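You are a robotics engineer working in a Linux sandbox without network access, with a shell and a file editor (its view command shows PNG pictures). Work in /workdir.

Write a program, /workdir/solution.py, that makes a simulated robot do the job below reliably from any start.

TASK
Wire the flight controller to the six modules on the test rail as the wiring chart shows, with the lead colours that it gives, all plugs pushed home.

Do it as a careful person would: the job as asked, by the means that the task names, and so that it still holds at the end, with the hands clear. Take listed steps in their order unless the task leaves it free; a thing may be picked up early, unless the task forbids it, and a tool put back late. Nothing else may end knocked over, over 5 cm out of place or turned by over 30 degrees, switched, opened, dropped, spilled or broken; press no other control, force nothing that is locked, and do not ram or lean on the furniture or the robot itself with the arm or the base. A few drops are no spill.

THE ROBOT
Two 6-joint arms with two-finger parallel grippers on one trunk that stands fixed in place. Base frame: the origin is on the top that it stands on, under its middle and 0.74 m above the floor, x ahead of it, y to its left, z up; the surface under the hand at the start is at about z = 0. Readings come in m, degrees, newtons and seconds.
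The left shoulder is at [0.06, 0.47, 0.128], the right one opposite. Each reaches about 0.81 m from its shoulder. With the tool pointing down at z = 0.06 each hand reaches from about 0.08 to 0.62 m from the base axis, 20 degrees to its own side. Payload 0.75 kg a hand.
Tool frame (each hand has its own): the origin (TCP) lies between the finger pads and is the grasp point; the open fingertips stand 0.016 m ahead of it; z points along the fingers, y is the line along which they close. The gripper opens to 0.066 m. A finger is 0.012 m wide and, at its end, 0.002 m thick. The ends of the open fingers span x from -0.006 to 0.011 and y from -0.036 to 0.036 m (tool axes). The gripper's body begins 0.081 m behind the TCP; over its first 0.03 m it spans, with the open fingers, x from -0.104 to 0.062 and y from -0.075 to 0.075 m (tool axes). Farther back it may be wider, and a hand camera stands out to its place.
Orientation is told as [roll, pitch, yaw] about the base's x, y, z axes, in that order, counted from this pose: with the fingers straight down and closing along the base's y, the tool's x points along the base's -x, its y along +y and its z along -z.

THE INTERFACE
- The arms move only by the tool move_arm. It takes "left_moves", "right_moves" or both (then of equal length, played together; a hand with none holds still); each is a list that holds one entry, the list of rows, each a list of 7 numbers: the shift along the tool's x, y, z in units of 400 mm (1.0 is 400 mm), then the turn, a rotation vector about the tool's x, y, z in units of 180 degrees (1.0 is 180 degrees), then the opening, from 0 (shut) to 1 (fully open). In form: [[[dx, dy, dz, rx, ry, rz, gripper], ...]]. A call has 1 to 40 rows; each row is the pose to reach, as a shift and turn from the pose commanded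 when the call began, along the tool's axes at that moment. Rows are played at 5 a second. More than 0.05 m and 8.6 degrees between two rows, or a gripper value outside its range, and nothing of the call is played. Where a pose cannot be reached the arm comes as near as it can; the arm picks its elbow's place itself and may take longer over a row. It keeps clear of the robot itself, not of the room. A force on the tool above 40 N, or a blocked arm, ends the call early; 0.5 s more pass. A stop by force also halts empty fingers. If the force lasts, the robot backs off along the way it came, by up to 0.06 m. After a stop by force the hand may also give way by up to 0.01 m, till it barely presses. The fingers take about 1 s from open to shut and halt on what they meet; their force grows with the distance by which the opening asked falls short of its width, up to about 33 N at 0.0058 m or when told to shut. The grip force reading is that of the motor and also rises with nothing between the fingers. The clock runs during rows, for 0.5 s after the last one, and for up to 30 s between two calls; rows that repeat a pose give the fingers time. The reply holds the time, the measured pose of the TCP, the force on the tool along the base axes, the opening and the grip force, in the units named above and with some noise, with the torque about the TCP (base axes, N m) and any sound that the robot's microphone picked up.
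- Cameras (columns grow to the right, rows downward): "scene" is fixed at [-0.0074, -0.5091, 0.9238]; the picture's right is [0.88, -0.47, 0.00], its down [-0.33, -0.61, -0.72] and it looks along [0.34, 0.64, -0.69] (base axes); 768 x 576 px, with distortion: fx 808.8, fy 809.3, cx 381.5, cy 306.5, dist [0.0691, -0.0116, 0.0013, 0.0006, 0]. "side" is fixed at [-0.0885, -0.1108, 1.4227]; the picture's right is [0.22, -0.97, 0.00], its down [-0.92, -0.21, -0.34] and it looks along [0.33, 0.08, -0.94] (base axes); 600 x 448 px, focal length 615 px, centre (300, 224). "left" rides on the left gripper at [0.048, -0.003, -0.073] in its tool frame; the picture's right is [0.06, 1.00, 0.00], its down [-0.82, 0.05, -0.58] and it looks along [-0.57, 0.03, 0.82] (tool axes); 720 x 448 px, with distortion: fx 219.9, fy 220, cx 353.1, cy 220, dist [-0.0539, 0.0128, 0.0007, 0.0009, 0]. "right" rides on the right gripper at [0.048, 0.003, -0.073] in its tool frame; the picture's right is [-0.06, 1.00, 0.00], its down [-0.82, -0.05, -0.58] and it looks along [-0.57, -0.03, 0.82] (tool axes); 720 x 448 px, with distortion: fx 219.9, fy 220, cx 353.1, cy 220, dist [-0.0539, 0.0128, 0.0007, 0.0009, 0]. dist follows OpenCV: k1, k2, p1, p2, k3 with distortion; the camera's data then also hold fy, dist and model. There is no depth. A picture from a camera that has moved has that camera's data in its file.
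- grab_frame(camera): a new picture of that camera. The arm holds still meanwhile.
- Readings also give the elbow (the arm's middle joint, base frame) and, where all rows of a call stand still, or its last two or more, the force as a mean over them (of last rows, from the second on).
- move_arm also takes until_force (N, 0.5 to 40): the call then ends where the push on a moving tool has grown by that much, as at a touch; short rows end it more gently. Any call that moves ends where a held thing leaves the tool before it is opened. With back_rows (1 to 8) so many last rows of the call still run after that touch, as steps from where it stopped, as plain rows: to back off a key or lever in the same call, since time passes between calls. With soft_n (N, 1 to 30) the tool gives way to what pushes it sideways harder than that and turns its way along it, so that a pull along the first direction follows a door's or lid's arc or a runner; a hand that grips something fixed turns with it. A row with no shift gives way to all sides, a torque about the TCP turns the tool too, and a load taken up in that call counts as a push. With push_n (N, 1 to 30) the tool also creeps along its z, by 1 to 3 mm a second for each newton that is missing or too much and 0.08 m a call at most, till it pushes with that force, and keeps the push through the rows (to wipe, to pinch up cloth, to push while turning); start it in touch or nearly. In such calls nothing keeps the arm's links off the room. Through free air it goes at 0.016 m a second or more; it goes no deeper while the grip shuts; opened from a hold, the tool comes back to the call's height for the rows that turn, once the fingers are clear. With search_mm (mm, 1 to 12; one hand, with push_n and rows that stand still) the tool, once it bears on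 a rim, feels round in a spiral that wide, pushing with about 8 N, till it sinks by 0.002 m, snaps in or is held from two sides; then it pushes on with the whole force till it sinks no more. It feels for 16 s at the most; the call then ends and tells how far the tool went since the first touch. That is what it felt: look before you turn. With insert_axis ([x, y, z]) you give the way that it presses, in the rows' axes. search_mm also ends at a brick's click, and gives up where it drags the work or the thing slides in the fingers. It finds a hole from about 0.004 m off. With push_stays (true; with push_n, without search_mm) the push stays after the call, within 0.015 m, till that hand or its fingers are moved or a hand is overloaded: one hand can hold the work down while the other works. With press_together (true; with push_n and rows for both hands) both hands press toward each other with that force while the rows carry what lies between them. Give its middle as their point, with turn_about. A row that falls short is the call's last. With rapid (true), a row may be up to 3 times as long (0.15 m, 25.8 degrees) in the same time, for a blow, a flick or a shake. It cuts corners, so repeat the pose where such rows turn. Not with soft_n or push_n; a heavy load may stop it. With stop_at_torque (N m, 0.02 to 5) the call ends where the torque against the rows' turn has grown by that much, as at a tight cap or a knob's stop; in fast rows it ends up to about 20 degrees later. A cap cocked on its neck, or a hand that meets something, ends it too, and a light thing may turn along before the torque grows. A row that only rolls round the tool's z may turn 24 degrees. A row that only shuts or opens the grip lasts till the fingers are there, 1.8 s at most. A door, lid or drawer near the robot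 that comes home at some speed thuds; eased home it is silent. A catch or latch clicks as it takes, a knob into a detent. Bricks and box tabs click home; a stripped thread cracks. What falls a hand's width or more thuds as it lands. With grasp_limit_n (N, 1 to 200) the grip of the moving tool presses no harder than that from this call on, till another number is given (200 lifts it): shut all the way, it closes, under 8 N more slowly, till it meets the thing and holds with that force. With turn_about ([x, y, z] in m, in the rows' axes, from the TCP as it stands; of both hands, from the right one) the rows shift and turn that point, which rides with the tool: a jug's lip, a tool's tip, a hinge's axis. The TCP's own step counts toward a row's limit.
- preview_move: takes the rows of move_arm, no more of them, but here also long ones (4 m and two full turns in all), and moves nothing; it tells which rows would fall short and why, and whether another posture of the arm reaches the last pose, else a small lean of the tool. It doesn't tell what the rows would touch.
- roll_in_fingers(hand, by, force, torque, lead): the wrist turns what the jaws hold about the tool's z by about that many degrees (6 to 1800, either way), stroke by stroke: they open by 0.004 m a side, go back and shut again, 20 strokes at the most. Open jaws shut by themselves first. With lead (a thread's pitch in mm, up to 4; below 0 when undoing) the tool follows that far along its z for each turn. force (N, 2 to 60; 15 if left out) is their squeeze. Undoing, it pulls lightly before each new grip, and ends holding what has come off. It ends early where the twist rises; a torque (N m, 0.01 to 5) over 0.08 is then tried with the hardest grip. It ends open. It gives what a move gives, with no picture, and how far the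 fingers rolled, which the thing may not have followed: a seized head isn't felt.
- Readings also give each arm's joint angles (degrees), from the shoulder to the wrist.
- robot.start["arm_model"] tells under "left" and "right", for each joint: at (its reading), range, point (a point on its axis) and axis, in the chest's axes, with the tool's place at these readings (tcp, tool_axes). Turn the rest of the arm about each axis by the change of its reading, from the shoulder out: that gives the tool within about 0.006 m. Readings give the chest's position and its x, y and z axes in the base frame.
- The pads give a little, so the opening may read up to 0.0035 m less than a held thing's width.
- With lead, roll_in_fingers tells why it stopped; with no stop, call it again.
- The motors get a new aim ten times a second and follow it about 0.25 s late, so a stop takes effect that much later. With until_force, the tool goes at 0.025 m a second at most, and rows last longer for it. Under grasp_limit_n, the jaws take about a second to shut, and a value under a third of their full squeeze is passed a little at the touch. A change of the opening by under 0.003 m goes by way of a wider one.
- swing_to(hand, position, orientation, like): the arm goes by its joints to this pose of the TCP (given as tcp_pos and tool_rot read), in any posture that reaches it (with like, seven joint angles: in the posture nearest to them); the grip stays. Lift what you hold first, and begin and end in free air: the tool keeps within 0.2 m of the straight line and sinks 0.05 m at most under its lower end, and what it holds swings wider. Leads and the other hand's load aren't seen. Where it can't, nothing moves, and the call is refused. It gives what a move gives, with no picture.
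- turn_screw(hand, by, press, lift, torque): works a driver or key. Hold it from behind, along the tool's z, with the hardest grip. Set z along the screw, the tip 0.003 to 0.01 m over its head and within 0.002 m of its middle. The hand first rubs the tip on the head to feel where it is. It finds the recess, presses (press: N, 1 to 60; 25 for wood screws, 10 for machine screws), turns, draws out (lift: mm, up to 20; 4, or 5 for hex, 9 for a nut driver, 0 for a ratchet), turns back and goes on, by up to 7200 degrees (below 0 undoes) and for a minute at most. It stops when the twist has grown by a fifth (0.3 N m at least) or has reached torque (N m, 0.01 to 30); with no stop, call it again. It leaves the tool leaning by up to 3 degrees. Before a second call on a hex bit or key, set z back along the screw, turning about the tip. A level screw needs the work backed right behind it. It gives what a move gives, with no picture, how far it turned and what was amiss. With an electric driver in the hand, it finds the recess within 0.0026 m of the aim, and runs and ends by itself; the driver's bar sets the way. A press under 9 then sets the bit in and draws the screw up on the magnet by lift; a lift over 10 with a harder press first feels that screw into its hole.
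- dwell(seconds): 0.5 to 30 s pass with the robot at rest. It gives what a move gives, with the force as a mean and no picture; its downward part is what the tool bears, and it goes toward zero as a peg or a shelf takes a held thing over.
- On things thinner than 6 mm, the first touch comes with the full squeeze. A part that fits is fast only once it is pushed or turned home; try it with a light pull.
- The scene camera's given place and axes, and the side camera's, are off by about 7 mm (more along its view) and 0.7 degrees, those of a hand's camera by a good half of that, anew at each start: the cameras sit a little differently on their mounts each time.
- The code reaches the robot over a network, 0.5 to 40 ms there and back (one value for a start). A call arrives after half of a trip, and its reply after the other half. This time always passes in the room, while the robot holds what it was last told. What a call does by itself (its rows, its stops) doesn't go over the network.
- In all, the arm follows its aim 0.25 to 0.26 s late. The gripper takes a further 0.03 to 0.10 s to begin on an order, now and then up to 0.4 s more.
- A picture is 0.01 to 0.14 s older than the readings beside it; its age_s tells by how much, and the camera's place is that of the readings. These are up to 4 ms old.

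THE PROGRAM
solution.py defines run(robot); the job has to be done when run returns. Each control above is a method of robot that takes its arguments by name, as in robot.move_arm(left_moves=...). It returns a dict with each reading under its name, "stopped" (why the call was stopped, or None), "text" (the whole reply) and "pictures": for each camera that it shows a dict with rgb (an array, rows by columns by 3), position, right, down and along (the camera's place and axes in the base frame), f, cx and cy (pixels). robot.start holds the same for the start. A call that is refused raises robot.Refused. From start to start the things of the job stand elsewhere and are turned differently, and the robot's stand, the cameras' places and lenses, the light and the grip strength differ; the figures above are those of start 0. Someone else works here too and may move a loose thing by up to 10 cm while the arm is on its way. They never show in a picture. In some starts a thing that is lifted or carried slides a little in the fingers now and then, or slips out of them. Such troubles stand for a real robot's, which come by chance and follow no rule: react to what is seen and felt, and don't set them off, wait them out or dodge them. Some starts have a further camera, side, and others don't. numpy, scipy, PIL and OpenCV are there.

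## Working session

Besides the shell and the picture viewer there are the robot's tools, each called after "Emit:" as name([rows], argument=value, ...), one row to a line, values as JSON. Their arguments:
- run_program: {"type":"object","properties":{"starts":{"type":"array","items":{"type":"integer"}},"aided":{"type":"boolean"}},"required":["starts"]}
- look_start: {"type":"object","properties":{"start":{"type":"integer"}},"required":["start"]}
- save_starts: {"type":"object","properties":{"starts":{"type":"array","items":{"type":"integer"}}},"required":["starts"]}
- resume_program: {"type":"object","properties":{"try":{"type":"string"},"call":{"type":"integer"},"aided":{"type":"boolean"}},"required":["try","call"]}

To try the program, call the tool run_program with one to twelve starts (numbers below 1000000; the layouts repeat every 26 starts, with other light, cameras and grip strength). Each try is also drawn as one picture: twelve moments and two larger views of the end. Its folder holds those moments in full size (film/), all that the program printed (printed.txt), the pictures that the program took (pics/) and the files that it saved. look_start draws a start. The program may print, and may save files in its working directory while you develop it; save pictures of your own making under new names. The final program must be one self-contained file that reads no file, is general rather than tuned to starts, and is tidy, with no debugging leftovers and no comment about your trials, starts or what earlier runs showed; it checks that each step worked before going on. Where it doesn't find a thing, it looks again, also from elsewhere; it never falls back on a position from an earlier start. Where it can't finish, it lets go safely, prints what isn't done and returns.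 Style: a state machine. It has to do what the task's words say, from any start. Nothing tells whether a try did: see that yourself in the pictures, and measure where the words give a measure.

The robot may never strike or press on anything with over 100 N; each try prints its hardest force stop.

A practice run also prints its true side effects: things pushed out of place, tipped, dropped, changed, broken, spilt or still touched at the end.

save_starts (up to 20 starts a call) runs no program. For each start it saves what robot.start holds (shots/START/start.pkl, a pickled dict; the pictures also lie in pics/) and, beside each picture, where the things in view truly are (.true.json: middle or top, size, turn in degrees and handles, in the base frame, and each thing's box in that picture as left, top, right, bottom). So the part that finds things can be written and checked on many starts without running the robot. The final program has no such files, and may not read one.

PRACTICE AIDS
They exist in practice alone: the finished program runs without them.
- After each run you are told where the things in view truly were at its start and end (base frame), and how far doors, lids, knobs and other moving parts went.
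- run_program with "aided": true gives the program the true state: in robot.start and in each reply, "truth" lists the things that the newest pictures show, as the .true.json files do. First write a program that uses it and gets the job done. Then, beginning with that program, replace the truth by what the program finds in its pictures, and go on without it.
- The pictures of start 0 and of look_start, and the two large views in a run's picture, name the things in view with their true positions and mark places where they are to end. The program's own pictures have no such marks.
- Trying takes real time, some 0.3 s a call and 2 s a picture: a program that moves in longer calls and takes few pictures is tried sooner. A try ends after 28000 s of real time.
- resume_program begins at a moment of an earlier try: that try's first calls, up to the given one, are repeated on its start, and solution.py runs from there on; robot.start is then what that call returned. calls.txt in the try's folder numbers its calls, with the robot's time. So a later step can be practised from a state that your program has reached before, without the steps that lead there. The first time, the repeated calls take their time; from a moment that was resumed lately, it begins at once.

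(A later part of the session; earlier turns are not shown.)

Emit:
run_program(starts=[1001,1002,1003,1004,1005,1006,1007,1008], aided=true)

```text
start 1001: the program ran to its end; ended at 106 s after 76 calls; force stops 0; side effects: none; picture: runs/027_start1001/film.png
truly, at the start (base frame, m): blue signal lead middle [0.287, 0.259, 0.002]; blue signal plug middle [0.391, 0.252, 0.005], turned -106.0 degrees; blue signal plug middle [0.378, 0.21, 0.005], turned -106.0 degrees; yellow signal lead middle [0.345, -0.089, 0.002]; yellow signal plug middle [0.446, -0.067, 0.005], turned -90.0 degrees; yellow signal plug middle [0.447, -0.111, 0.005], turned -90.0 degrees; green signal lead middle [0.286, 0.399, 0.003]; green signal plug middle [0.382, 0.438, 0.005], turned -79.0 degrees; green signal plug middle [0.389, 0.396, 0.005], turned -83.0 degrees; white signal lead middle [0.295, 0.063, 0.002]; white signal plug middle [0.397, 0.08, 0.005], turned -93.0 degrees; white signal plug middle [0.395, 0.036, 0.005], turned -93.0 degrees; orange signal lead middle [0.267, 0.347, 0.003]; orange signal plug middle [0.369, 0.34, 0.005], turned -104.0 degrees; orange signal plug middle [0.36, 0.298, 0.005], turned -106.0 degrees; red signal lead middle [0.312, 0.17, 0.002]
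truly, at the end (base frame, m): blue signal lead middle [0.287, 0.259, 0.002]; blue signal plug middle [0.391, 0.252, 0.005], turned -106.0 degrees; blue signal plug middle [0.378, 0.21, 0.005], turned -106.0 degrees; yellow signal lead middle [0.345, -0.089, 0.002]; yellow signal plug middle [0.446, -0.067, 0.005], turned -90.0 degrees; yellow signal plug middle [0.447, -0.111, 0.005], turned -90.0 degrees; green signal lead middle [0.286, 0.399, 0.003]; green signal plug middle [0.382, 0.438, 0.005], turned -79.0 degrees; green signal plug middle [0.389, 0.396, 0.005], turned -83.0 degrees; white signal lead middle [0.295, 0.063, 0.002]; white signal plug middle [0.397, 0.08, 0.005], turned -93.0 degrees; white signal plug middle [0.395, 0.036, 0.005], turned -93.0 degrees; orange signal lead middle [0.267, 0.347, 0.003]; orange signal plug middle [0.369, 0.34, 0.005], turned -104.0 degrees; orange signal plug middle [0.36, 0.298, 0.005], turned -106.0 degrees; red signal lead middle [0.312, 0.17, 0.002]
scan True

start 1002: the program ran to its end; ended at 113 s after 76 calls; force stops 0; side effects: none; picture: runs/027_start1002/film.png
truly, at the start (base frame, m): blue signal lead middle [0.316, 0.228, 0.002]; blue signal plug middle [0.415, 0.259, 0.005], turned -85.0 degrees; blue signal plug middle [0.419, 0.215, 0.005], turned -85.0 degrees; yellow signal lead middle [0.25, -0.086, 0.002]; yellow signal plug middle [0.334, -0.027, 0.005], turned -67.0 degrees; yellow signal plug middle [0.352, -0.067, 0.005], turned -67.0 degrees; green signal lead middle [0.324, 0.457, 0.002]; green signal plug middle [0.427, 0.453, 0.005], turned -104.0 degrees; green signal plug middle [0.416, 0.411, 0.005], turned -104.0 degrees; white signal lead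 middle [0.332, 0.035, 0.004]; white signal plug middle [0.436, 0.018, 0.005], turned -110.0 degrees; white signal plug middle [0.417, -0.021, 0.005], turned -109.0 degrees; orange signal lead middle [0.309, 0.332, 0.002]; orange signal plug middle [0.406, 0.371, 0.005], turned -80.0 degrees; orange signal plug middle [0.413, 0.327, 0.005], turned -80.0 degrees; red signal lead middle [0.349, 0.071, 0.002]
truly, at the end (base frame, m): blue signal lead middle [0.316, 0.228, 0.002]; blue signal plug middle [0.415, 0.259, 0.005], turned -85.0 degrees; blue signal plug middle [0.419, 0.215, 0.005], turned -85.0 degrees; yellow signal lead middle [0.25, -0.086, 0.002]; yellow signal plug middle [0.334, -0.027, 0.005], turned -67.0 degrees; yellow signal plug middle [0.352, -0.067, 0.005], turned -67.0 degrees; green signal lead middle [0.324, 0.457, 0.002]; green signal plug middle [0.427, 0.453, 0.005], turned -104.0 degrees; green signal plug middle [0.416, 0.411, 0.005], turned -104.0 degrees; white signal lead middle [0.332, 0.035, 0.004]; white signal plug middle [0.436, 0.018, 0.005], turned -110.0 degrees; white signal plug middle [0.417, -0.021, 0.005], turned -109.0 degrees; orange signal lead middle [0.309, 0.332, 0.002]; orange signal plug middle [0.406, 0.371, 0.005], turned -80.0 degrees; orange signal plug middle [0.413, 0.327, 0.005], turned -80.0 degrees; red signal lead middle [0.349, 0.071, 0.002]
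scan True

start 1003: the program ran to its end; ended at 114 s after 76 calls; force stops 0; side effects: none; picture: runs/027_start1003/film.png
truly, at the start (base frame, m): blue signal lead middle [0.256, 0.217, 0.002]; blue signal plug middle [0.358, 0.236, 0.005], turned -92.0 degrees; blue signal plug middle [0.357, 0.192, 0.005], turned -92.0 degrees; yellow signal lead middle [0.256, -0.034, 0.002]; yellow signal plug middle [0.356, -0.006, 0.005], turned -86.0 degrees; yellow signal plug middle [0.359, -0.049, 0.005], turned -86.0 degrees; green signal lead middle [0.311, 0.454, 0.002]; green signal plug middle [0.414, 0.46, 0.005], turned -99.0 degrees; green signal plug middle [0.408, 0.417, 0.005], turned -99.0 degrees; white signal lead middle [0.28, 0.051, 0.002]; white signal plug middle [0.378, 0.085, 0.005], turned -83.0 degrees; white signal plug middle [0.383, 0.041, 0.005], turned -83.0 degrees; orange signal lead middle [0.342, 0.271, 0.002]; orange signal plug middle [0.44, 0.295, 0.005], turned -83.0 degrees; orange signal plug middle [0.445, 0.252, 0.005], turned -83.0 degrees; red signal lead middle [0.332, 0.142, 0.002]
truly, at the end (base frame, m): blue signal lead middle [0.256, 0.217, 0.002]; blue signal plug middle [0.358, 0.236, 0.005], turned -92.0 degrees; blue signal plug middle [0.357, 0.192, 0.005], turned -92.0 degrees; yellow signal lead middle [0.256, -0.034, 0.002]; yellow signal plug middle [0.356, -0.006, 0.005], turned -86.0 degrees; yellow signal plug middle [0.359, -0.049, 0.005], turned -86.0 degrees; green signal lead middle [0.311, 0.454, 0.002]; green signal plug middle [0.414, 0.46, 0.005], turned -99.0 degrees; green signal plug middle [0.408, 0.417, 0.005], turned -99.0 degrees; white signal lead middle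 [0.28, 0.051, 0.002]; white signal plug middle [0.378, 0.085, 0.005], turned -83.0 degrees; white signal plug middle [0.383, 0.041, 0.005], turned -83.0 degrees; orange signal lead middle [0.342, 0.271, 0.002]; orange signal plug middle [0.44, 0.295, 0.005], turned -83.0 degrees; orange signal plug middle [0.445, 0.252, 0.005], turned -83.0 degrees; red signal lead middle [0.332, 0.142, 0.002]
scan True

start 1004: the program ran to its end; ended at 116 s after 76 calls; force stops 0; side effects: none; picture: runs/027_start1004/film.png
truly, at the start (base frame, m): blue signal lead middle [0.281, 0.224, 0.003]; blue signal plug middle [0.379, 0.258, 0.005], turned -87.0 degrees; blue signal plug middle [0.385, 0.214, 0.005], turned -86.0 degrees; yellow signal lead middle [0.269, -0.007, 0.003]; yellow signal plug middle [0.366, -0.031, 0.005], turned -117.0 degrees; yellow signal plug middle [0.355, -0.071, 0.005], turned -115.0 degrees; green signal lead middle [0.302, 0.453, 0.002]; green signal plug middle [0.403, 0.475, 0.005], turned -90.0 degrees; green signal plug middle [0.403, 0.431, 0.005], turned -90.0 degrees; white signal lead middle [0.325, 0.04, 0.004]; white signal plug middle [0.429, 0.06, 0.005], turned -91.0 degrees; white signal plug middle [0.424, 0.017, 0.005], turned -92.0 degrees; orange signal lead middle [0.288, 0.389, 0.002]; orange signal plug middle [0.39, 0.368, 0.005], turned -114.0 degrees; orange signal plug middle [0.372, 0.328, 0.005], turned -114.0 degrees; red signal lead middle [0.329, 0.197, 0.002]
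truly, at the end (base frame, m): blue signal lead middle [0.281, 0.224, 0.003]; blue signal plug middle [0.379, 0.258, 0.005], turned -87.0 degrees; blue signal plug middle [0.385, 0.214, 0.005], turned -86.0 degrees; yellow signal lead middle [0.269, -0.007, 0.003]; yellow signal plug middle [0.366, -0.031, 0.005], turned -117.0 degrees; yellow signal plug middle [0.355, -0.071, 0.005], turned -115.0 degrees; green signal lead middle [0.302, 0.453, 0.002]; green signal plug middle [0.403, 0.475, 0.005], turned -90.0 degrees; green signal plug middle [0.403, 0.431, 0.005], turned -90.0 degrees; white signal lead middle [0.325, 0.04, 0.004]; white signal plug middle [0.429, 0.06, 0.005], turned -91.0 degrees; white signal plug middle [0.424, 0.017, 0.005], turned -92.0 degrees; orange signal lead middle [0.288, 0.389, 0.002]; orange signal plug middle [0.39, 0.368, 0.005], turned -114.0 degrees; orange signal plug middle [0.372, 0.328, 0.005], turned -114.0 degrees; red signal lead middle [0.329, 0.197, 0.002]
scan True

start 1005: the program ran to its end; ended at 117 s after 76 calls; force stops 0; side effects: none; picture: runs/027_start1005/film.png
truly, at the start (base frame, m): blue signal lead middle [0.351, 0.262, 0.002]; blue signal plug middle [0.454, 0.266, 0.005], turned -100.0 degrees; blue signal plug middle [0.446, 0.223, 0.005], turned -100.0 degrees; yellow signal lead middle [0.351, 0.023, 0.002]; yellow signal plug middle [0.446, -0.019, 0.005], turned -126.0 degrees; yellow signal plug middle [0.42, -0.055, 0.005], turned -126.0 degrees; green signal lead middle [0.341, 0.373, 0.002]; green signal plug middle [0.418, 0.442, 0.005], turned -61.0 degrees; green signal plug middle [0.44, 0.403, 0.005], turned -61.0 degrees; white signal lead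 middle [0.338, 0.016, 0.004]; white signal plug middle [0.42, 0.084, 0.005], turned -62.0 degrees; white signal plug middle [0.436, 0.041, 0.005], turned -60.0 degrees; orange signal lead middle [0.274, 0.294, 0.004]; orange signal plug middle [0.363, 0.347, 0.005], turned -73.0 degrees; orange signal plug middle [0.377, 0.305, 0.005], turned -72.0 degrees; red signal lead middle [0.298, 0.136, 0.002]
truly, at the end (base frame, m): blue signal lead middle [0.351, 0.262, 0.002]; blue signal plug middle [0.454, 0.266, 0.005], turned -100.0 degrees; blue signal plug middle [0.446, 0.223, 0.005], turned -100.0 degrees; yellow signal lead middle [0.351, 0.023, 0.002]; yellow signal plug middle [0.446, -0.019, 0.005], turned -126.0 degrees; yellow signal plug middle [0.42, -0.055, 0.005], turned -126.0 degrees; green signal lead middle [0.341, 0.373, 0.002]; green signal plug middle [0.418, 0.442, 0.005], turned -61.0 degrees; green signal plug middle [0.44, 0.403, 0.005], turned -61.0 degrees; white signal lead middle [0.338, 0.016, 0.004]; white signal plug middle [0.42, 0.084, 0.005], turned -62.0 degrees; white signal plug middle [0.436, 0.041, 0.005], turned -60.0 degrees; orange signal lead middle [0.274, 0.294, 0.004]; orange signal plug middle [0.363, 0.347, 0.005], turned -73.0 degrees; orange signal plug middle [0.377, 0.305, 0.005], turned -72.0 degrees; red signal lead middle [0.298, 0.136, 0.002]
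scan True

start 1006: the program ran to its end; ended at 114 s after 77 calls; force stops 0; side effects: none; picture: runs/027_start1006/film.png
truly, at the start (base frame, m): blue signal lead middle [0.261, 0.214, 0.002]; blue signal plug middle [0.363, 0.233, 0.005], turned -92.0 degrees; blue signal plug middle [0.362, 0.189, 0.005], turned -92.0 degrees; yellow signal lead middle [0.294, -0.068, 0.002]; yellow signal plug middle [0.397, -0.054, 0.005], turned -94.0 degrees; yellow signal plug middle [0.393, -0.098, 0.005], turned -94.0 degrees; green signal lead middle [0.227, 0.352, 0.003]; green signal plug middle [0.304, 0.426, 0.005], turned -58.0 degrees; green signal plug middle [0.322, 0.385, 0.005], turned -58.0 degrees; white signal lead middle [0.262, 0.059, 0.002]; white signal plug middle [0.359, 0.094, 0.005], turned -83.0 degrees; white signal plug middle [0.365, 0.05, 0.005], turned -83.0 degrees; orange signal lead middle [0.295, 0.346, 0.002]; orange signal plug middle [0.398, 0.362, 0.005], turned -93.0 degrees; orange signal plug middle [0.394, 0.318, 0.005], turned -93.0 degrees; red signal lead middle [0.343, 0.155, 0.002]
truly, at the end (base frame, m): blue signal lead middle [0.261, 0.214, 0.002]; blue signal plug middle [0.363, 0.233, 0.005], turned -92.0 degrees; blue signal plug middle [0.362, 0.189, 0.005], turned -92.0 degrees; yellow signal lead middle [0.294, -0.068, 0.002]; yellow signal plug middle [0.397, -0.054, 0.005], turned -94.0 degrees; yellow signal plug middle [0.393, -0.098, 0.005], turned -94.0 degrees; green signal lead middle [0.227, 0.352, 0.003]; green signal plug middle [0.304, 0.426, 0.005], turned -58.0 degrees; green signal plug middle [0.322, 0.385, 0.005], turned -58.0 degrees; white signal lead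 middle [0.262, 0.059, 0.002]; white signal plug middle [0.359, 0.094, 0.005], turned -83.0 degrees; white signal plug middle [0.365, 0.05, 0.005], turned -83.0 degrees; orange signal lead middle [0.295, 0.346, 0.002]; orange signal plug middle [0.398, 0.362, 0.005], turned -93.0 degrees; orange signal plug middle [0.394, 0.318, 0.005], turned -93.0 degrees; red signal lead middle [0.343, 0.155, 0.002]
scan True

start 1007: the program ran to its end; ended at 114 s after 76 calls; force stops 0; side effects: none; picture: runs/027_start1007/film.png
truly, at the start (base frame, m): blue signal lead middle [0.287, 0.246, 0.002]; blue signal plug middle [0.39, 0.255, 0.005], turned -97.0 degrees; blue signal plug middle [0.384, 0.211, 0.005], turned -97.0 degrees; yellow signal lead middle [0.268, 0.025, 0.004]; yellow signal plug middle [0.371, -0.002, 0.005], turned -119.0 degrees; yellow signal plug middle [0.347, -0.039, 0.005], turned -117.0 degrees; green signal lead middle [0.265, 0.411, 0.002]; green signal plug middle [0.354, 0.462, 0.005], turned -68.0 degrees; green signal plug middle [0.361, 0.442, 0.005], turned -66.0 degrees; white signal lead middle [0.336, -0.001, 0.002]; white signal plug middle [0.437, 0.023, 0.005], turned -89.0 degrees; white signal plug middle [0.437, -0.021, 0.005], turned -89.0 degrees; orange signal lead middle [0.343, 0.365, 0.002]; orange signal plug middle [0.444, 0.387, 0.005], turned -91.0 degrees; orange signal plug middle [0.445, 0.343, 0.005], turned -91.0 degrees; red signal lead middle [0.266, 0.076, 0.003]
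truly, at the end (base frame, m): blue signal lead middle [0.287, 0.246, 0.002]; blue signal plug middle [0.39, 0.255, 0.005], turned -97.0 degrees; blue signal plug middle [0.384, 0.211, 0.005], turned -97.0 degrees; yellow signal lead middle [0.268, 0.025, 0.004]; yellow signal plug middle [0.371, -0.002, 0.005], turned -119.0 degrees; yellow signal plug middle [0.347, -0.039, 0.005], turned -117.0 degrees; green signal lead middle [0.265, 0.411, 0.002]; green signal plug middle [0.354, 0.462, 0.005], turned -68.0 degrees; green signal plug middle [0.361, 0.442, 0.005], turned -66.0 degrees; white signal lead middle [0.336, -0.001, 0.002]; white signal plug middle [0.437, 0.023, 0.005], turned -89.0 degrees; white signal plug middle [0.437, -0.021, 0.005], turned -89.0 degrees; orange signal lead middle [0.343, 0.365, 0.002]; orange signal plug middle [0.444, 0.387, 0.005], turned -91.0 degrees; orange signal plug middle [0.445, 0.343, 0.005], turned -91.0 degrees; red signal lead middle [0.266, 0.076, 0.003]
scan True

start 1008: the program ran to its end; ended at 115 s after 76 calls; force stops 0; side effects: none; picture: runs/027_start1008/film.png
truly, at the start (base frame, m): blue signal lead middle [0.328, 0.227, 0.002]; blue signal plug middle [0.429, 0.252, 0.005], turned -88.0 degrees; blue signal plug middle [0.43, 0.208, 0.005], turned -88.0 degrees; yellow signal lead middle [0.358, -0.102, 0.002]; yellow signal plug middle [0.454, -0.062, 0.005], turned -80.0 degrees; yellow signal plug middle [0.462, -0.105, 0.005], turned -80.0 degrees; green signal lead middle [0.335, 0.37, 0.002]; green signal plug middle [0.416, 0.428, 0.005], turned -58.0 degrees; green signal plug middle [0.44, 0.39, 0.005], turned -58.0 degrees; white signal lead middle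 [0.286, 0.025, 0.002]; white signal plug middle [0.36, 0.097, 0.005], turned -59.0 degrees; white signal plug middle [0.384, 0.06, 0.005], turned -58.0 degrees; orange signal lead middle [0.246, 0.305, 0.002]; orange signal plug middle [0.345, 0.333, 0.005], turned -86.0 degrees; orange signal plug middle [0.348, 0.289, 0.005], turned -86.0 degrees; red signal lead middle [0.346, 0.088, 0.003]
truly, at the end (base frame, m): blue signal lead middle [0.328, 0.227, 0.002]; blue signal plug middle [0.429, 0.252, 0.005], turned -88.0 degrees; blue signal plug middle [0.43, 0.208, 0.005], turned -88.0 degrees; yellow signal lead middle [0.358, -0.102, 0.002]; yellow signal plug middle [0.454, -0.062, 0.005], turned -80.0 degrees; yellow signal plug middle [0.462, -0.105, 0.005], turned -80.0 degrees; green signal lead middle [0.335, 0.37, 0.002]; green signal plug middle [0.416, 0.428, 0.005], turned -58.0 degrees; green signal plug middle [0.44, 0.39, 0.005], turned -58.0 degrees; white signal lead middle [0.286, 0.025, 0.002]; white signal plug middle [0.36, 0.097, 0.005], turned -59.0 degrees; white signal plug middle [0.384, 0.06, 0.005], turned -58.0 degrees; orange signal lead middle [0.246, 0.305, 0.002]; orange signal plug middle [0.345, 0.333, 0.005], turned -86.0 degrees; orange signal plug middle [0.348, 0.289, 0.005], turned -86.0 degrees; red signal lead middle [0.346, 0.088, 0.003]
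scan True
```

```bash
cd /workdir; ls; ls runs | tail -12; wc -l src/*; grep -h "mem" runs/027_*/log.txt | head -30; grep -h "view missed" runs/027_*/log.txt | head
```

```text
ba.py
build.py
dev.py
geo.py
kin.py
lib0.py
mont.py
off.py
pics
py
runs
sfm.py
shots
sol.py
solution.py
src
start0
sv.py
t1.py
t2.py
t3.py
t4.py
t5.py
t6.py
t7.py
tl.py
tmp
026_start124
026_start125
026_start126
026_start127
027_start1001
027_start1002
027_start1003
027_start1004
027_start1005
027_start1006
027_start1007
027_start1008
   60 src/00_head.py
   65 src/10_geometry.py
   82 src/20_picture.py
  219 src/30_arm.py
   94 src/40_calibrate.py
  119 src/50_rail.py
   49 src/55_colour.py
  179 src/60_plugs.py
  171 src/62_cables.py
   89 src/65_chart.py
   54 src/70_survey.py
   80 src/75_grasps.py
  287 src/77_planner.py
  339 src/80_job.py
 1887 total
== survey call 0 t 0 mem [114, 114]
== study_chart call 64 t 183 mem [306, 245]
== scan call 65 t 190 mem [319, 277]
== end call 75 t 213 mem [319, 279]
== survey call 0 t 0 mem [114, 114]
== study_chart call 64 t 238 mem [307, 246]
== scan call 65 t 249 mem [320, 278]
== end call 75 t 277 mem [320, 280]
== survey call 0 t 0 mem [114, 114]
== study_chart call 64 t 237 mem [308, 246]
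== scan call 65 t 246 mem [321, 225]
== end call 75 t 273 mem [321, 256]
== survey call 0 t 0 mem [114, 114]
== study_chart call 64 t 235 mem [308, 247]
== scan call 65 t 246 mem [321, 202]
== end call 75 t 273 mem [321, 258]
== survey call 0 t 0 mem [114, 114]
== study_chart call 64 t 254 mem [307, 246]
== scan call 65 t 264 mem [313, 218]
== end call 75 t 286 mem [313, 256]
== survey call 0 t 0 mem [113, 113]
== study_chart call 64 t 239 mem [307, 245]
== scan call 66 t 253 mem [320, 225]
== end call 76 t 274 mem [320, 267]
== survey call 0 t 0 mem [114, 114]
== study_chart call 64 t 239 mem [307, 246]
== scan call 65 t 249 mem [321, 225]
== end call 75 t 274 mem [321, 270]
== survey call 0 t 0 mem [113, 113]
== study_chart call 64 t 238 mem [307, 245]
```

```bash
cd /workdir; cat build.py; python3 build.py final; wc solution.py; sed -n 1,430p solution.py
```

```text
"""build.py [final | lib | extra files...]"""
import sys, glob, re
args=sys.argv[1:]
src=''.join(open(f).read() for f in sorted(glob.glob('/workdir/src/*.py')))
open('/workdir/sol.py','w').write(src+open('/workdir/dev.py').read())
if args==['final']:
    open('/workdir/solution.py','w').write(''.join(l for l in src.splitlines(True) if not l.rstrip().endswith('#dev')))
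elif args!=['lib']:
    open('/workdir/solution.py','w').write(src+open('/workdir/dev.py').read()+''.join('\n\n'+open(f).read() for f in args))
 1850 11546 97068 solution.py
"""Wire the flight controller to the six modules on the test rail, as the wiring chart shows."""
import functools
import itertools
from collections import Counter, namedtuple

import cv2
import numpy as np
from scipy.optimize import least_squares, linear_sum_assignment
from scipy.sparse import coo_matrix
from scipy.sparse.csgraph import connected_components
from scipy.spatial.distance import cdist
from scipy.spatial.transform import Rotation

# The robot (m, s, radians).
FINGERS_DOWN = np.diag([-1.0, 1.0, -1.0])
FULL_OPENING = 0.066
ROW_TIME, ROW_TURN, MOST_LAG = 0.2, np.radians(7), 0.06
EASY_STRETCH, MOST_STRETCH, HAND_RANGE = 0.92, 0.965, 0.585
TRUNK_RADIUS, FOOT_RADIUS = 0.045, 0.075
FINGER_END = np.array([0.003, 0.0, 0.016])          # middle of the fingers' ends, tool axes
FINGER_OUTLINE = np.array([[-0.010, -0.0002, -0.058], [-0.0025, -0.0002, 0.0163], [0.0085, -0.0002, 0.0165],
                           [0.0085, 0.002, 0.0165], [0.017, 0.028, -0.030], [0.019, 0.07, -0.040]])
JOINT_LEAD = np.radians([[-0.2, -0.9, -0.45, -0.15, -0.3, -0.2], [0.2, 0.2, 0.45, 0.35, 0.2, 0.2]])
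LEAD_RANGE = np.radians([0.7, 2.0, 2.4, 1.0, 1.2, 0.7])
ERROR_SPREAD = np.array([1e-5] + [0.035] * 5 + [0.007] * 3 + [0.004] * 2 + [0.008])

# The rail, in its own frame: x = 0 is its face, y = 0 the controller's middle, z = 0 the bench.
PORT_Y = 0.029 * (2.5 - np.arange(6))
MODULE_Y = np.array([0.245, 0.190, 0.135, -0.135, -0.190, -0.245])
SOCKET_Y = np.r_[PORT_Y, MODULE_Y]
SOCKET_Z = 0.021
SOCKET_RIM, SOCKET_MOUTH = np.array([0.0128, 0.0074]), np.array([0.0110, 0.0056])

# A plug, in its own frame: x toward its tip from the middle of its body, y along its width.
BODY_HALF, TIP = np.array([0.010, 0.007, 0.005]), 0.017
CABLE_RADIUS, CABLE_LENGTH, CABLE_STEP, CABLE_STEPS = 0.00175, 0.34, 0.005, 68
PLAN_STEP, PLAN_Z = 0.001, 0.004

# Paints as they look in white light, and how far (degrees) their hue may stray.
PAINTS = {"red": ((180, 35, 35), 11), "orange": ((235, 115, 38), 11), "yellow": ((205, 168, 25), 13),
          "green": ((50, 140, 68), 22), "blue": ((48, 100, 200), 20), "purple": ((78, 44, 150), 18)}
CONTROLLER_PAINT = (40, 95, 72)
LEADS = ("white", "yellow", "orange", "red", "green", "blue")
LYING_SPREAD = (0.01, 0.01, 0.0005, 0.05, 0.05, 0.4)
LOOSE_SPREAD = (0.005, 0.005, 0.003, 0.3, 0.2, 0.2)
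SEATED_SPREAD = (0.004, 0.001, 0.0007, 0.02, 0.03, 0.03)
HELD_SPREAD = (0.003, 0.0004, 0.003, 0.015, 0.2, 0.015)
RAIL_DEPTH, RAIL_END = 0.048, 0.285
BENCH_DEPTH, BENCH_END = 0.43, 0.325
RAIL_BOXES = [((-0.007, -RAIL_END, -0.01), (RAIL_DEPTH + 0.007, RAIL_END, 0.007)),
              ((0.0, -0.267, 0.0), (RAIL_DEPTH, 0.267, 0.046)),
              ((0.008, -0.262, 0.0), (RAIL_DEPTH, 0.262, 0.058)),
              ((0.018, 0.115, 0.0), (RAIL_DEPTH, 0.155, 0.085)), ((0.018, -0.155, 0.0), (RAIL_DEPTH, -0.115, 0.085))]

# Handling.
TILTS = (0, 10, 20, 30)
PLUG_OPENING, CABLE_OPENING, PINCH_Z = 0.024, 0.016, -0.0003
CABLE_SQUEEZE, FULL_SQUEEZE = 12, 200
MOST_HOISTS, MOST_SETBACKS, MOST_STEPS = 4, 10, 100
MAP_CORNER, MAP_STEP, MAP_SHAPE = np.array([0.14, 0.48]), 0.004, (170, 240)


# --------------------------------------------------------------------------- geometry

def pose(rotation=np.eye(3), place=(0, 0, 0)):
    matrix = np.eye(4)
    matrix[:3, :3], matrix[:3, 3] = rotation, place
    return matrix


def turn(vector):
    return cv2.Rodrigues(np.asarray(vector, float))[0]


def turn_vector(rotation):
    return Rotation.from_matrix(rotation).as_rotvec()


def euler(roll, pitch, yaw):
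    return Rotation.from_euler("xyz", [roll, pitch, yaw], degrees=True).as_matrix()


def inverse(matrix):
    return pose(matrix[:3, :3].T, -matrix[:3, :3].T @ matrix[:3, 3])


def apply(matrix, points):
    return np.asarray(points) @ matrix[:3, :3].T + matrix[:3, 3]


def shifted(matrix, shift):
    return pose(place=shift) @ matrix


def difference(goal, present):
    """Shift and turn from one pose to another, along the fixed axes."""
    return np.r_[goal[:3, 3] - present[:3, 3], turn_vector(goal[:3, :3] @ present[:3, :3].T)]


def nudged(matrix, step):
    return pose(turn(step[3:]) @ matrix[:3, :3], matrix[:3, 3] + step[:3])


def hand_pose(place, tilt=0.0, yaw=0.0):
    """The fingers point down, leaning forward by tilt, turned about the vertical by yaw (degrees)."""
    return pose(euler(0, -tilt, yaw) @ FINGERS_DOWN, place)


def wrapped(degrees):
    return (degrees + 180.0) % 360.0 - 180.0


def bearing(vectors):
    """The direction of vectors on the bench, in degrees."""
    return np.degrees(np.arctan2(vectors[..., 1], vectors[..., 0]))


def towards(degrees):
    return np.stack([np.cos(np.radians(degrees)), np.sin(np.radians(degrees))], -1)


def vertex(before, at, after):
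    """Where the parabola through three samples has its top, from the middle one."""
    bend = before - 2 * at + after
    return float(np.clip(0.5 * (before - after) / bend, -1, 1)) if bend < 0 else 0.0


# --------------------------------------------------------------------------- pictures

class Picture:
    """A hand camera's picture. Its pose follows the arm's calibration and is told in the arm's frame."""

    def __init__(self, arm, data):
        self.arm, self.rgb = arm, np.ascontiguousarray(data["rgb"])
        self.focal = np.array([data["f"], data.get("fy", data["f"])])
        self.centre = np.array([data["cx"], data["cy"]]) - 0.5
        self.dist = np.array(data.get("dist", np.zeros(5)), float)
        u, _, v = np.linalg.svd(np.stack([data["right"], data["down"], data["along"]], 1))
        self.read_pose = pose(u @ v, data["position"])
        self.read_tool, self.joints, self.opening = arm.reading, arm.joints, arm.opening
        self.features, self.layers, self.shadow = None, None, 0.0
        self.refresh()

    def pose_with(self, errors):
        return self.arm.bend(self.joints, errors[:6]) @ self.read_pose @ pose(turn(errors[6:9]), errors[9:12])

    def refresh(self):
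        self.pose = self.arm.frame @ self.pose_with(self.arm.errors)
        self.tool = self.arm.frame @ self.arm.bend(self.joints, self.arm.errors[:6]) @ self.read_tool
        self.clear = self.clear_of_fingers(0.0)
        self.clear_inside = self.clear_of_fingers(0.0012)

    def pixels(self, seen):
        """Pixels of points that are given in the camera's own axes."""
        depth = np.maximum(seen[..., 2], 1e-4)
        x, y = np.clip(seen[..., 0] / depth, -4, 4), np.clip(seen[..., 1] / depth, -4, 4)
        k1, k2, p1, p2, k3 = self.dist
        r2 = x * x + y * y
        gain = 1 + r2 * (k1 + r2 * (k2 + r2 * k3))
        return self.centre + self.focal * np.stack([x * gain + 2 * p1 * x * y + p2 * (r2 + 2 * x * x),
                                                    y * gain + p1 * (r2 + 2 * y * y) + 2 * p2 * x * y], -1)

    def project(self, points):
        return self.pixels(apply(inverse(self.pose), points))

    def rays(self, pixels):
        """Unit directions through pixels, in the camera's own axes."""
        lens = np.array([[self.focal[0], 0, self.centre[0]], [0, self.focal[1], self.centre[1]], [0, 0, 1]])
        flat = cv2.undistortPointsIter(np.asarray(pixels, float).reshape(-1, 1, 2), lens, self.dist,
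                                       None, None, (3, 30, 1e-9))[:, 0]
        rays = np.c_[flat, np.ones(len(flat))]
        return rays / np.linalg.norm(rays, axis=1)[:, None]

    def shows(self, point):
        """Whether a point lies within the picture."""
        seen = apply(inverse(self.pose), point)
        pixel = self.pixels(seen)
        return bool(seen[2] > 0.02 and (pixel > 0).all() and (pixel < self.rgb.shape[1::-1]).all())

    def clear_of_fingers(self, pad):
        """1 where the gripper doesn't hide the room; with a pad, also what lies between its fingers."""
        height, width = self.rgb.shape[:2]
        clear = np.ones((height, width), np.float32)
        for side in (1, -1):
            corners = (FINGER_OUTLINE + [0, self.opening / 2 + pad, 0]) * [1, side, 1]
            outline = np.concatenate([np.linspace(a, b, 8) for a, b in zip(corners, corners[1:])])
            line = self.project(apply(self.tool, outline))
            edge = width if side > 0 else -1
            line = np.r_[[[line[0, 0], height]], line, [[edge, line[-1, 1]], [edge, height]]]
            cv2.fillPoly(clear, [np.round(line * 8).astype(np.int32)], 0, shift=3)
        return clear

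    def sample(self, layer, points):
        """A layer of the picture, read where a grid of points falls; 0 outside it."""
        return read_at(layer, self.project(points))


def read_at(layer, pixels):
    """A layer's values at a list or a grid of pixels; 0 outside it."""
    pixels = np.asarray(pixels, np.float32)
    return cv2.remap(layer, pixels[..., 0], pixels[..., 1], cv2.INTER_LINEAR).reshape(pixels.shape[:-1] + layer.shape[2:])


def grid(origin, across, down, columns, rows):
    """Points of a plane, one for each pixel of a flat view of it."""
    return (np.asarray(origin) + np.arange(columns)[None, :, None] * np.asarray(across)
            + np.arange(rows)[:, None, None] * np.asarray(down))


# --------------------------------------------------------------------------- the arm

class Arm:
    """One arm. Poses are true ones, in the rail's frame once that is known; 'reading' and 'aim' are the motors'."""

    def __init__(self, robot, name):
        self.robot, self.name = robot, name
        model = robot.start["arm_model"][name]
        chest = np.array(robot.start["chest position"])
        self.used = [j for j, axis in enumerate(model["axis"]) if np.any(axis)]
        self.axes = np.array(model["axis"])[self.used]
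        self.axes /= np.linalg.norm(self.axes, axis=1)[:, None]
        self.points = np.array(model["point"])[self.used] + chest
        self.zero = np.radians(model["at"])[self.used]
        self.limits = np.radians(model["range"])[self.used]
        u, _, v = np.linalg.svd(np.array(model["tool_axes"]).T)
        self.tool_at_zero = pose(u @ v, np.array(model["tcp"]) + chest)
        self.wrist = apply(inverse(self.tool_at_zero), self.points[4])
        self.length = np.linalg.norm(self.points[[2, 4]] - self.points[[1, 2]], axis=1).sum()
        self.errors, self.heard = np.zeros(12), ""
        self.frame = np.eye(4)
        self.read(robot.start)
        self.aim, self.aim_known, self.grip = self.reading, False, min(1.0, self.opening / FULL_OPENING)
        self.lead, self.way = JOINT_LEAD.copy(), np.zeros(6, int)
        self.survey, self.room, self.white, self.mat = [], None, None, None

    # -- kinematics

    def chain(self, joints):
        """The tool's pose and its Jacobian."""
        link, lines = np.eye(4), []
        for axis, point, angle in zip(self.axes, self.points, joints - self.zero):
            lines.append((link[:3, :3] @ axis, apply(link, point)))
            rotation = turn(axis * angle)
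            link = link @ pose(rotation, point - rotation @ point)
        tool = link @ self.tool_at_zero
        axes, points = np.array(lines).transpose(1, 0, 2)
        return tool, np.c_[np.cross(axes, tool[:3, 3] - points), axes].T

    def bend(self, joints, offsets):
        """What offsets of the joints do to the hand."""
        return self.chain(joints + offsets)[0] @ inverse(self.chain(joints)[0])

    def solve(self, goal, joints):
        """Joint angles for a pose, and how far (m) they fall short of it."""
        weight = np.array([1, 1, 1, 0.2, 0.2, 0.2])
        for _ in range(40):
            tool, jacobian = self.chain(joints)
            miss, jacobian = weight * difference(goal, tool), weight[:, None] * jacobian
            if np.linalg.norm(miss) < 1e-6:
                break
            step = np.linalg.solve(jacobian.T @ jacobian + 1e-5 * np.eye(6), jacobian.T @ miss)
            joints = np.clip(joints + step / max(1, np.abs(step).max() / 0.3), *self.limits.T)
        return joints, np.linalg.norm(miss)

    def joints_for(self, goal, start=None):
        """The joint readings at which the hand truly has this pose, and how far they fall short."""
        goal, start = inverse(self.frame) @ goal, (self.joints if start is None else start) + self.errors[:6]
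        joints, short = self.solve(goal, start)
        if joints[5] in self.limits[5]:             # the wrist has to roll the other way round
            joints, short = min((joints, short), self.solve(goal, joints * [1, 1, 1, 1, 1, -1]), key=lambda way: way[1])
        return joints - self.errors[:6], short

    def stretch(self, goal):
        """The share of its length that the arm needs for a pose."""
        return np.linalg.norm(apply(goal, self.wrist) - self.shoulder) / self.length

    def cramped(self, goal):
        """Whether a low pose brings the gripper too near to the arm's own foot or to the trunk."""
        from_foot, from_trunk = (np.linalg.norm(goal[:2, 3] - place[:2]) for place in (self.shoulder, self.frame[:, 3]))
        return goal[2, 3] < 0.12 and (from_foot < 0.185 + 0.08 * np.linalg.norm(goal[:2, 2]) or from_trunk < 0.12)

    def reaches(self, *goals):
        """Whether the hand can go through these poses, one after the other, without unwinding its wrist between them."""
        joints = None
        for goal in goals:
            if self.stretch(goal) > MOST_STRETCH or self.cramped(goal):
                return False
            before, (joints, short) = joints, self.joints_for(goal, joints)
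            if short > 1e-4 or np.minimum(joints - self.limits[:, 0], self.limits[:, 1] - joints).min() < np.radians(3):
                return False
            if before is not None and abs(joints[5] - before[5]) > np.pi:
                return False
        return True

    def leaned(self, goal):
        """A pose in free air, its fingers leaned outward as far as the arm's length asks."""
        axis = np.cross(goal[:3, 3] - self.shoulder, (0, 0, 1))
        trials = [pose(turn(axis / np.linalg.norm(axis) * angle) @ goal[:3, :3], goal[:3, 3]) for angle in np.radians(range(0, 41, 5))]
        return next((trial for trial in trials if self.stretch(trial) < EASY_STRETCH), trials[-1])

    @property
    def shoulder(self):
        return apply(self.frame, self.points[1])

    @property
    def tool(self):
        return self.frame @ self.bend(self.joints, self.errors[:6]) @ self.reading

    # -- talking to the robot

    def read(self, reply):
        name = self.name
        self.reading = pose(euler(*reply[name + "_tool_rot"]) @ FINGERS_DOWN, reply[name + "_tcp_pos"])
        self.angles = list(reply[name + "_joint angles"])
        self.joints = self.solve(self.reading, np.radians(self.angles)[self.used])[0]
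        self.opening, self.squeeze = reply[name + "_opening"], reply[name + "_grip_force"]
        self.force = np.array(reply[name + "_contact_force"])
        self.stopped, self.text = reply["stopped"], reply["text"]
        self.heard += "".join(line for line in self.text.splitlines() if line.startswith("heard"))

    def look(self):
        picture = Picture(self, self.robot.grab_frame(camera=self.name)["pictures"][self.name])
        return picture

    def has_heard(self, sound):
        """Whether this sound came since it was last asked for."""
        heard, self.heard = sound in self.heard, self.heard.replace(sound, "")
        return heard

    def renew_aim(self):
        """At the start, and after a stop or a push, the robot holds an aim that it doesn't tell: give it a new one."""
        self.aim, self.aim_known = self.reading, False
        angles = Rotation.from_matrix(self.aim[:3, :3] @ FINGERS_DOWN).as_euler("xyz", degrees=True)
        try:
            self.read(self.robot.swing_to(hand=self.name, position=self.aim[:3, 3].tolist(), orientation=angles.tolist(), like=self.angles))
        except self.robot.Refused:
            return
        self.aim_known = not self.stopped

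    def play(self, aims, grip=None, speed=0.2, rest=0, **options):
        """Lead the motors' aim through these poses. False if the call was stopped or fell short."""
        self.grip = self.grip if grip is None else grip
        path, last = [], self.aim
        for aim in aims:
            step = difference(aim, last)
            count = max(np.linalg.norm(step[:3]) / (speed * ROW_TIME), np.linalg.norm(step[3:]) / ROW_TURN, 1)
            count = int(np.ceil(count - 1e-6))
            path += [nudged(last, step * (k + 1) / count) for k in range(count)]
            last = aim
        path += path[-1:] * rest
        for first in range(0, len(path), 40):
            part = [inverse(self.aim) @ aim for aim in path[first:first + 40]]
            rows = [np.r_[row[:3, 3] / 0.4, turn_vector(row[:3, :3]) / np.pi, self.grip].tolist() for row in part]
            self.read(self.robot.move_arm(**{self.name + "_moves": [rows]}, **options))
            self.aim = path[first + len(rows) - 1]
            short = "out of reach" in self.text or np.linalg.norm((self.aim - self.reading)[:3, 3]) > MOST_LAG
            if self.stopped or short or "push_n" in options:
                self.renew_aim()
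                return False
        return True

    # -- moving against the joints' friction

    def note_leads(self, before, learning):
        """Each joint trails its aim by a lead that depends on the way it moves; keep those up to date."""
        lead, went = self.solve(self.aim, self.joints)[0] - self.joints, self.joints - before
        for j in np.flatnonzero(np.abs(went) > np.radians(0.04)):
            self.way[j] = way = int(went[j] > 0)
            if learning[j]:
                change = 0.7 * (lead[j] - self.lead[way, j])
                self.lead[:, j] += np.where(np.arange(2) == way, change, 0.5 * change)
        self.lead = np.clip(self.lead, JOINT_LEAD - LEAD_RANGE, JOINT_LEAD + LEAD_RANGE)

    def move(self, *goals, **options):
        """Go through true poses; the hand ends some millimetres off."""
        if not self.aim_known:
            self.renew_aim()
        aims, joints = [], self.joints
        for goal in goals:
            before, joints = joints, self.joints_for(goal, joints)[0]
            way = np.clip((joints - before) / np.radians(0.5), -1, 1)
            aim = self.chain(joints + self.lead.mean(0) + 0.4 * way * (self.lead[1] - self.lead[0]))[0]
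            if abs(joints[5] - before[5]) > np.radians(120):
                aims.append(pose(self.chain((before + joints) / 2)[0][:3, :3], (aim + [self.aim, *aims][-1])[:3, 3] / 2))
            aims.append(aim)
        if not self.play(aims, **options):
            return False
        self.note_leads(before, np.abs(joints - before) > np.radians(1.5))
        return True

    def creep(self, goal, slack=0.0008, free=True, **options):
        """One short step to a true pose, through free air or not. A joint turns back only if it is off by more than the slack."""
        before, wanted = self.joints, self.joints_for(goal)[0]
        lever = np.maximum(np.linalg.norm(self.chain(before)[1][:3], axis=0), 0.06)
        way, every = (wanted > before).astype(int), np.arange(6)
        moving = np.abs(wanted - before) * lever > np.where(way == self.way, 0.00015, slack)
        aimed = np.where(moving, wanted + self.lead[way, every], self.solve(self.aim, before)[0])
        if not self.play([self.chain(aimed)[0]], **{"speed": 0.025, **options}):
            return False
        moving &= free
        stuck = moving & (np.abs(self.joints - before) < np.radians(0.04))
        self.lead[way, every] += stuck * (2 * way - 1) * np.minimum(np.abs(wanted - before), 0.1 * (self.lead[1] - self.lead[0]))
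        self.note_leads(before, moving)
        return True

    def miss(self, goal):
        return difference(goal, self.tool)

    def settle(self, goal, within=0.001, tries=4, **options):
        """Creep till the hand is that near to a true pose."""
        for _ in range(tries):
            if np.linalg.norm(self.miss(goal)[:3]) < within or not self.creep(goal, **options):
                break
        return np.linalg.norm(self.miss(goal)[:3]) < within

    def ease(self):
        """Stay, but stop pressing on what the hand touches."""
        return self.play([self.chain(self.joints + self.lead.mean(0))[0]])

    def fingers(self, opening, rest=2, squeeze=FULL_SQUEEZE):
        return self.play([self.aim], grip=opening / FULL_OPENING, rest=rest, grasp_limit_n=squeeze)


# --------------------------------------------------------------------------- self-calibration

def features_of(picture):
    if picture.features is None:
        mask = cv2.erode((picture.clear > 0).astype(np.uint8), np.ones((11, 11)))
        sift = cv2.SIFT_create(contrastThreshold=0.02, enable_precise_upscale=True)
        keys, words = sift.detectAndCompute(cv2.cvtColor(picture.rgb, cv2.COLOR_RGB2GRAY), mask)
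```

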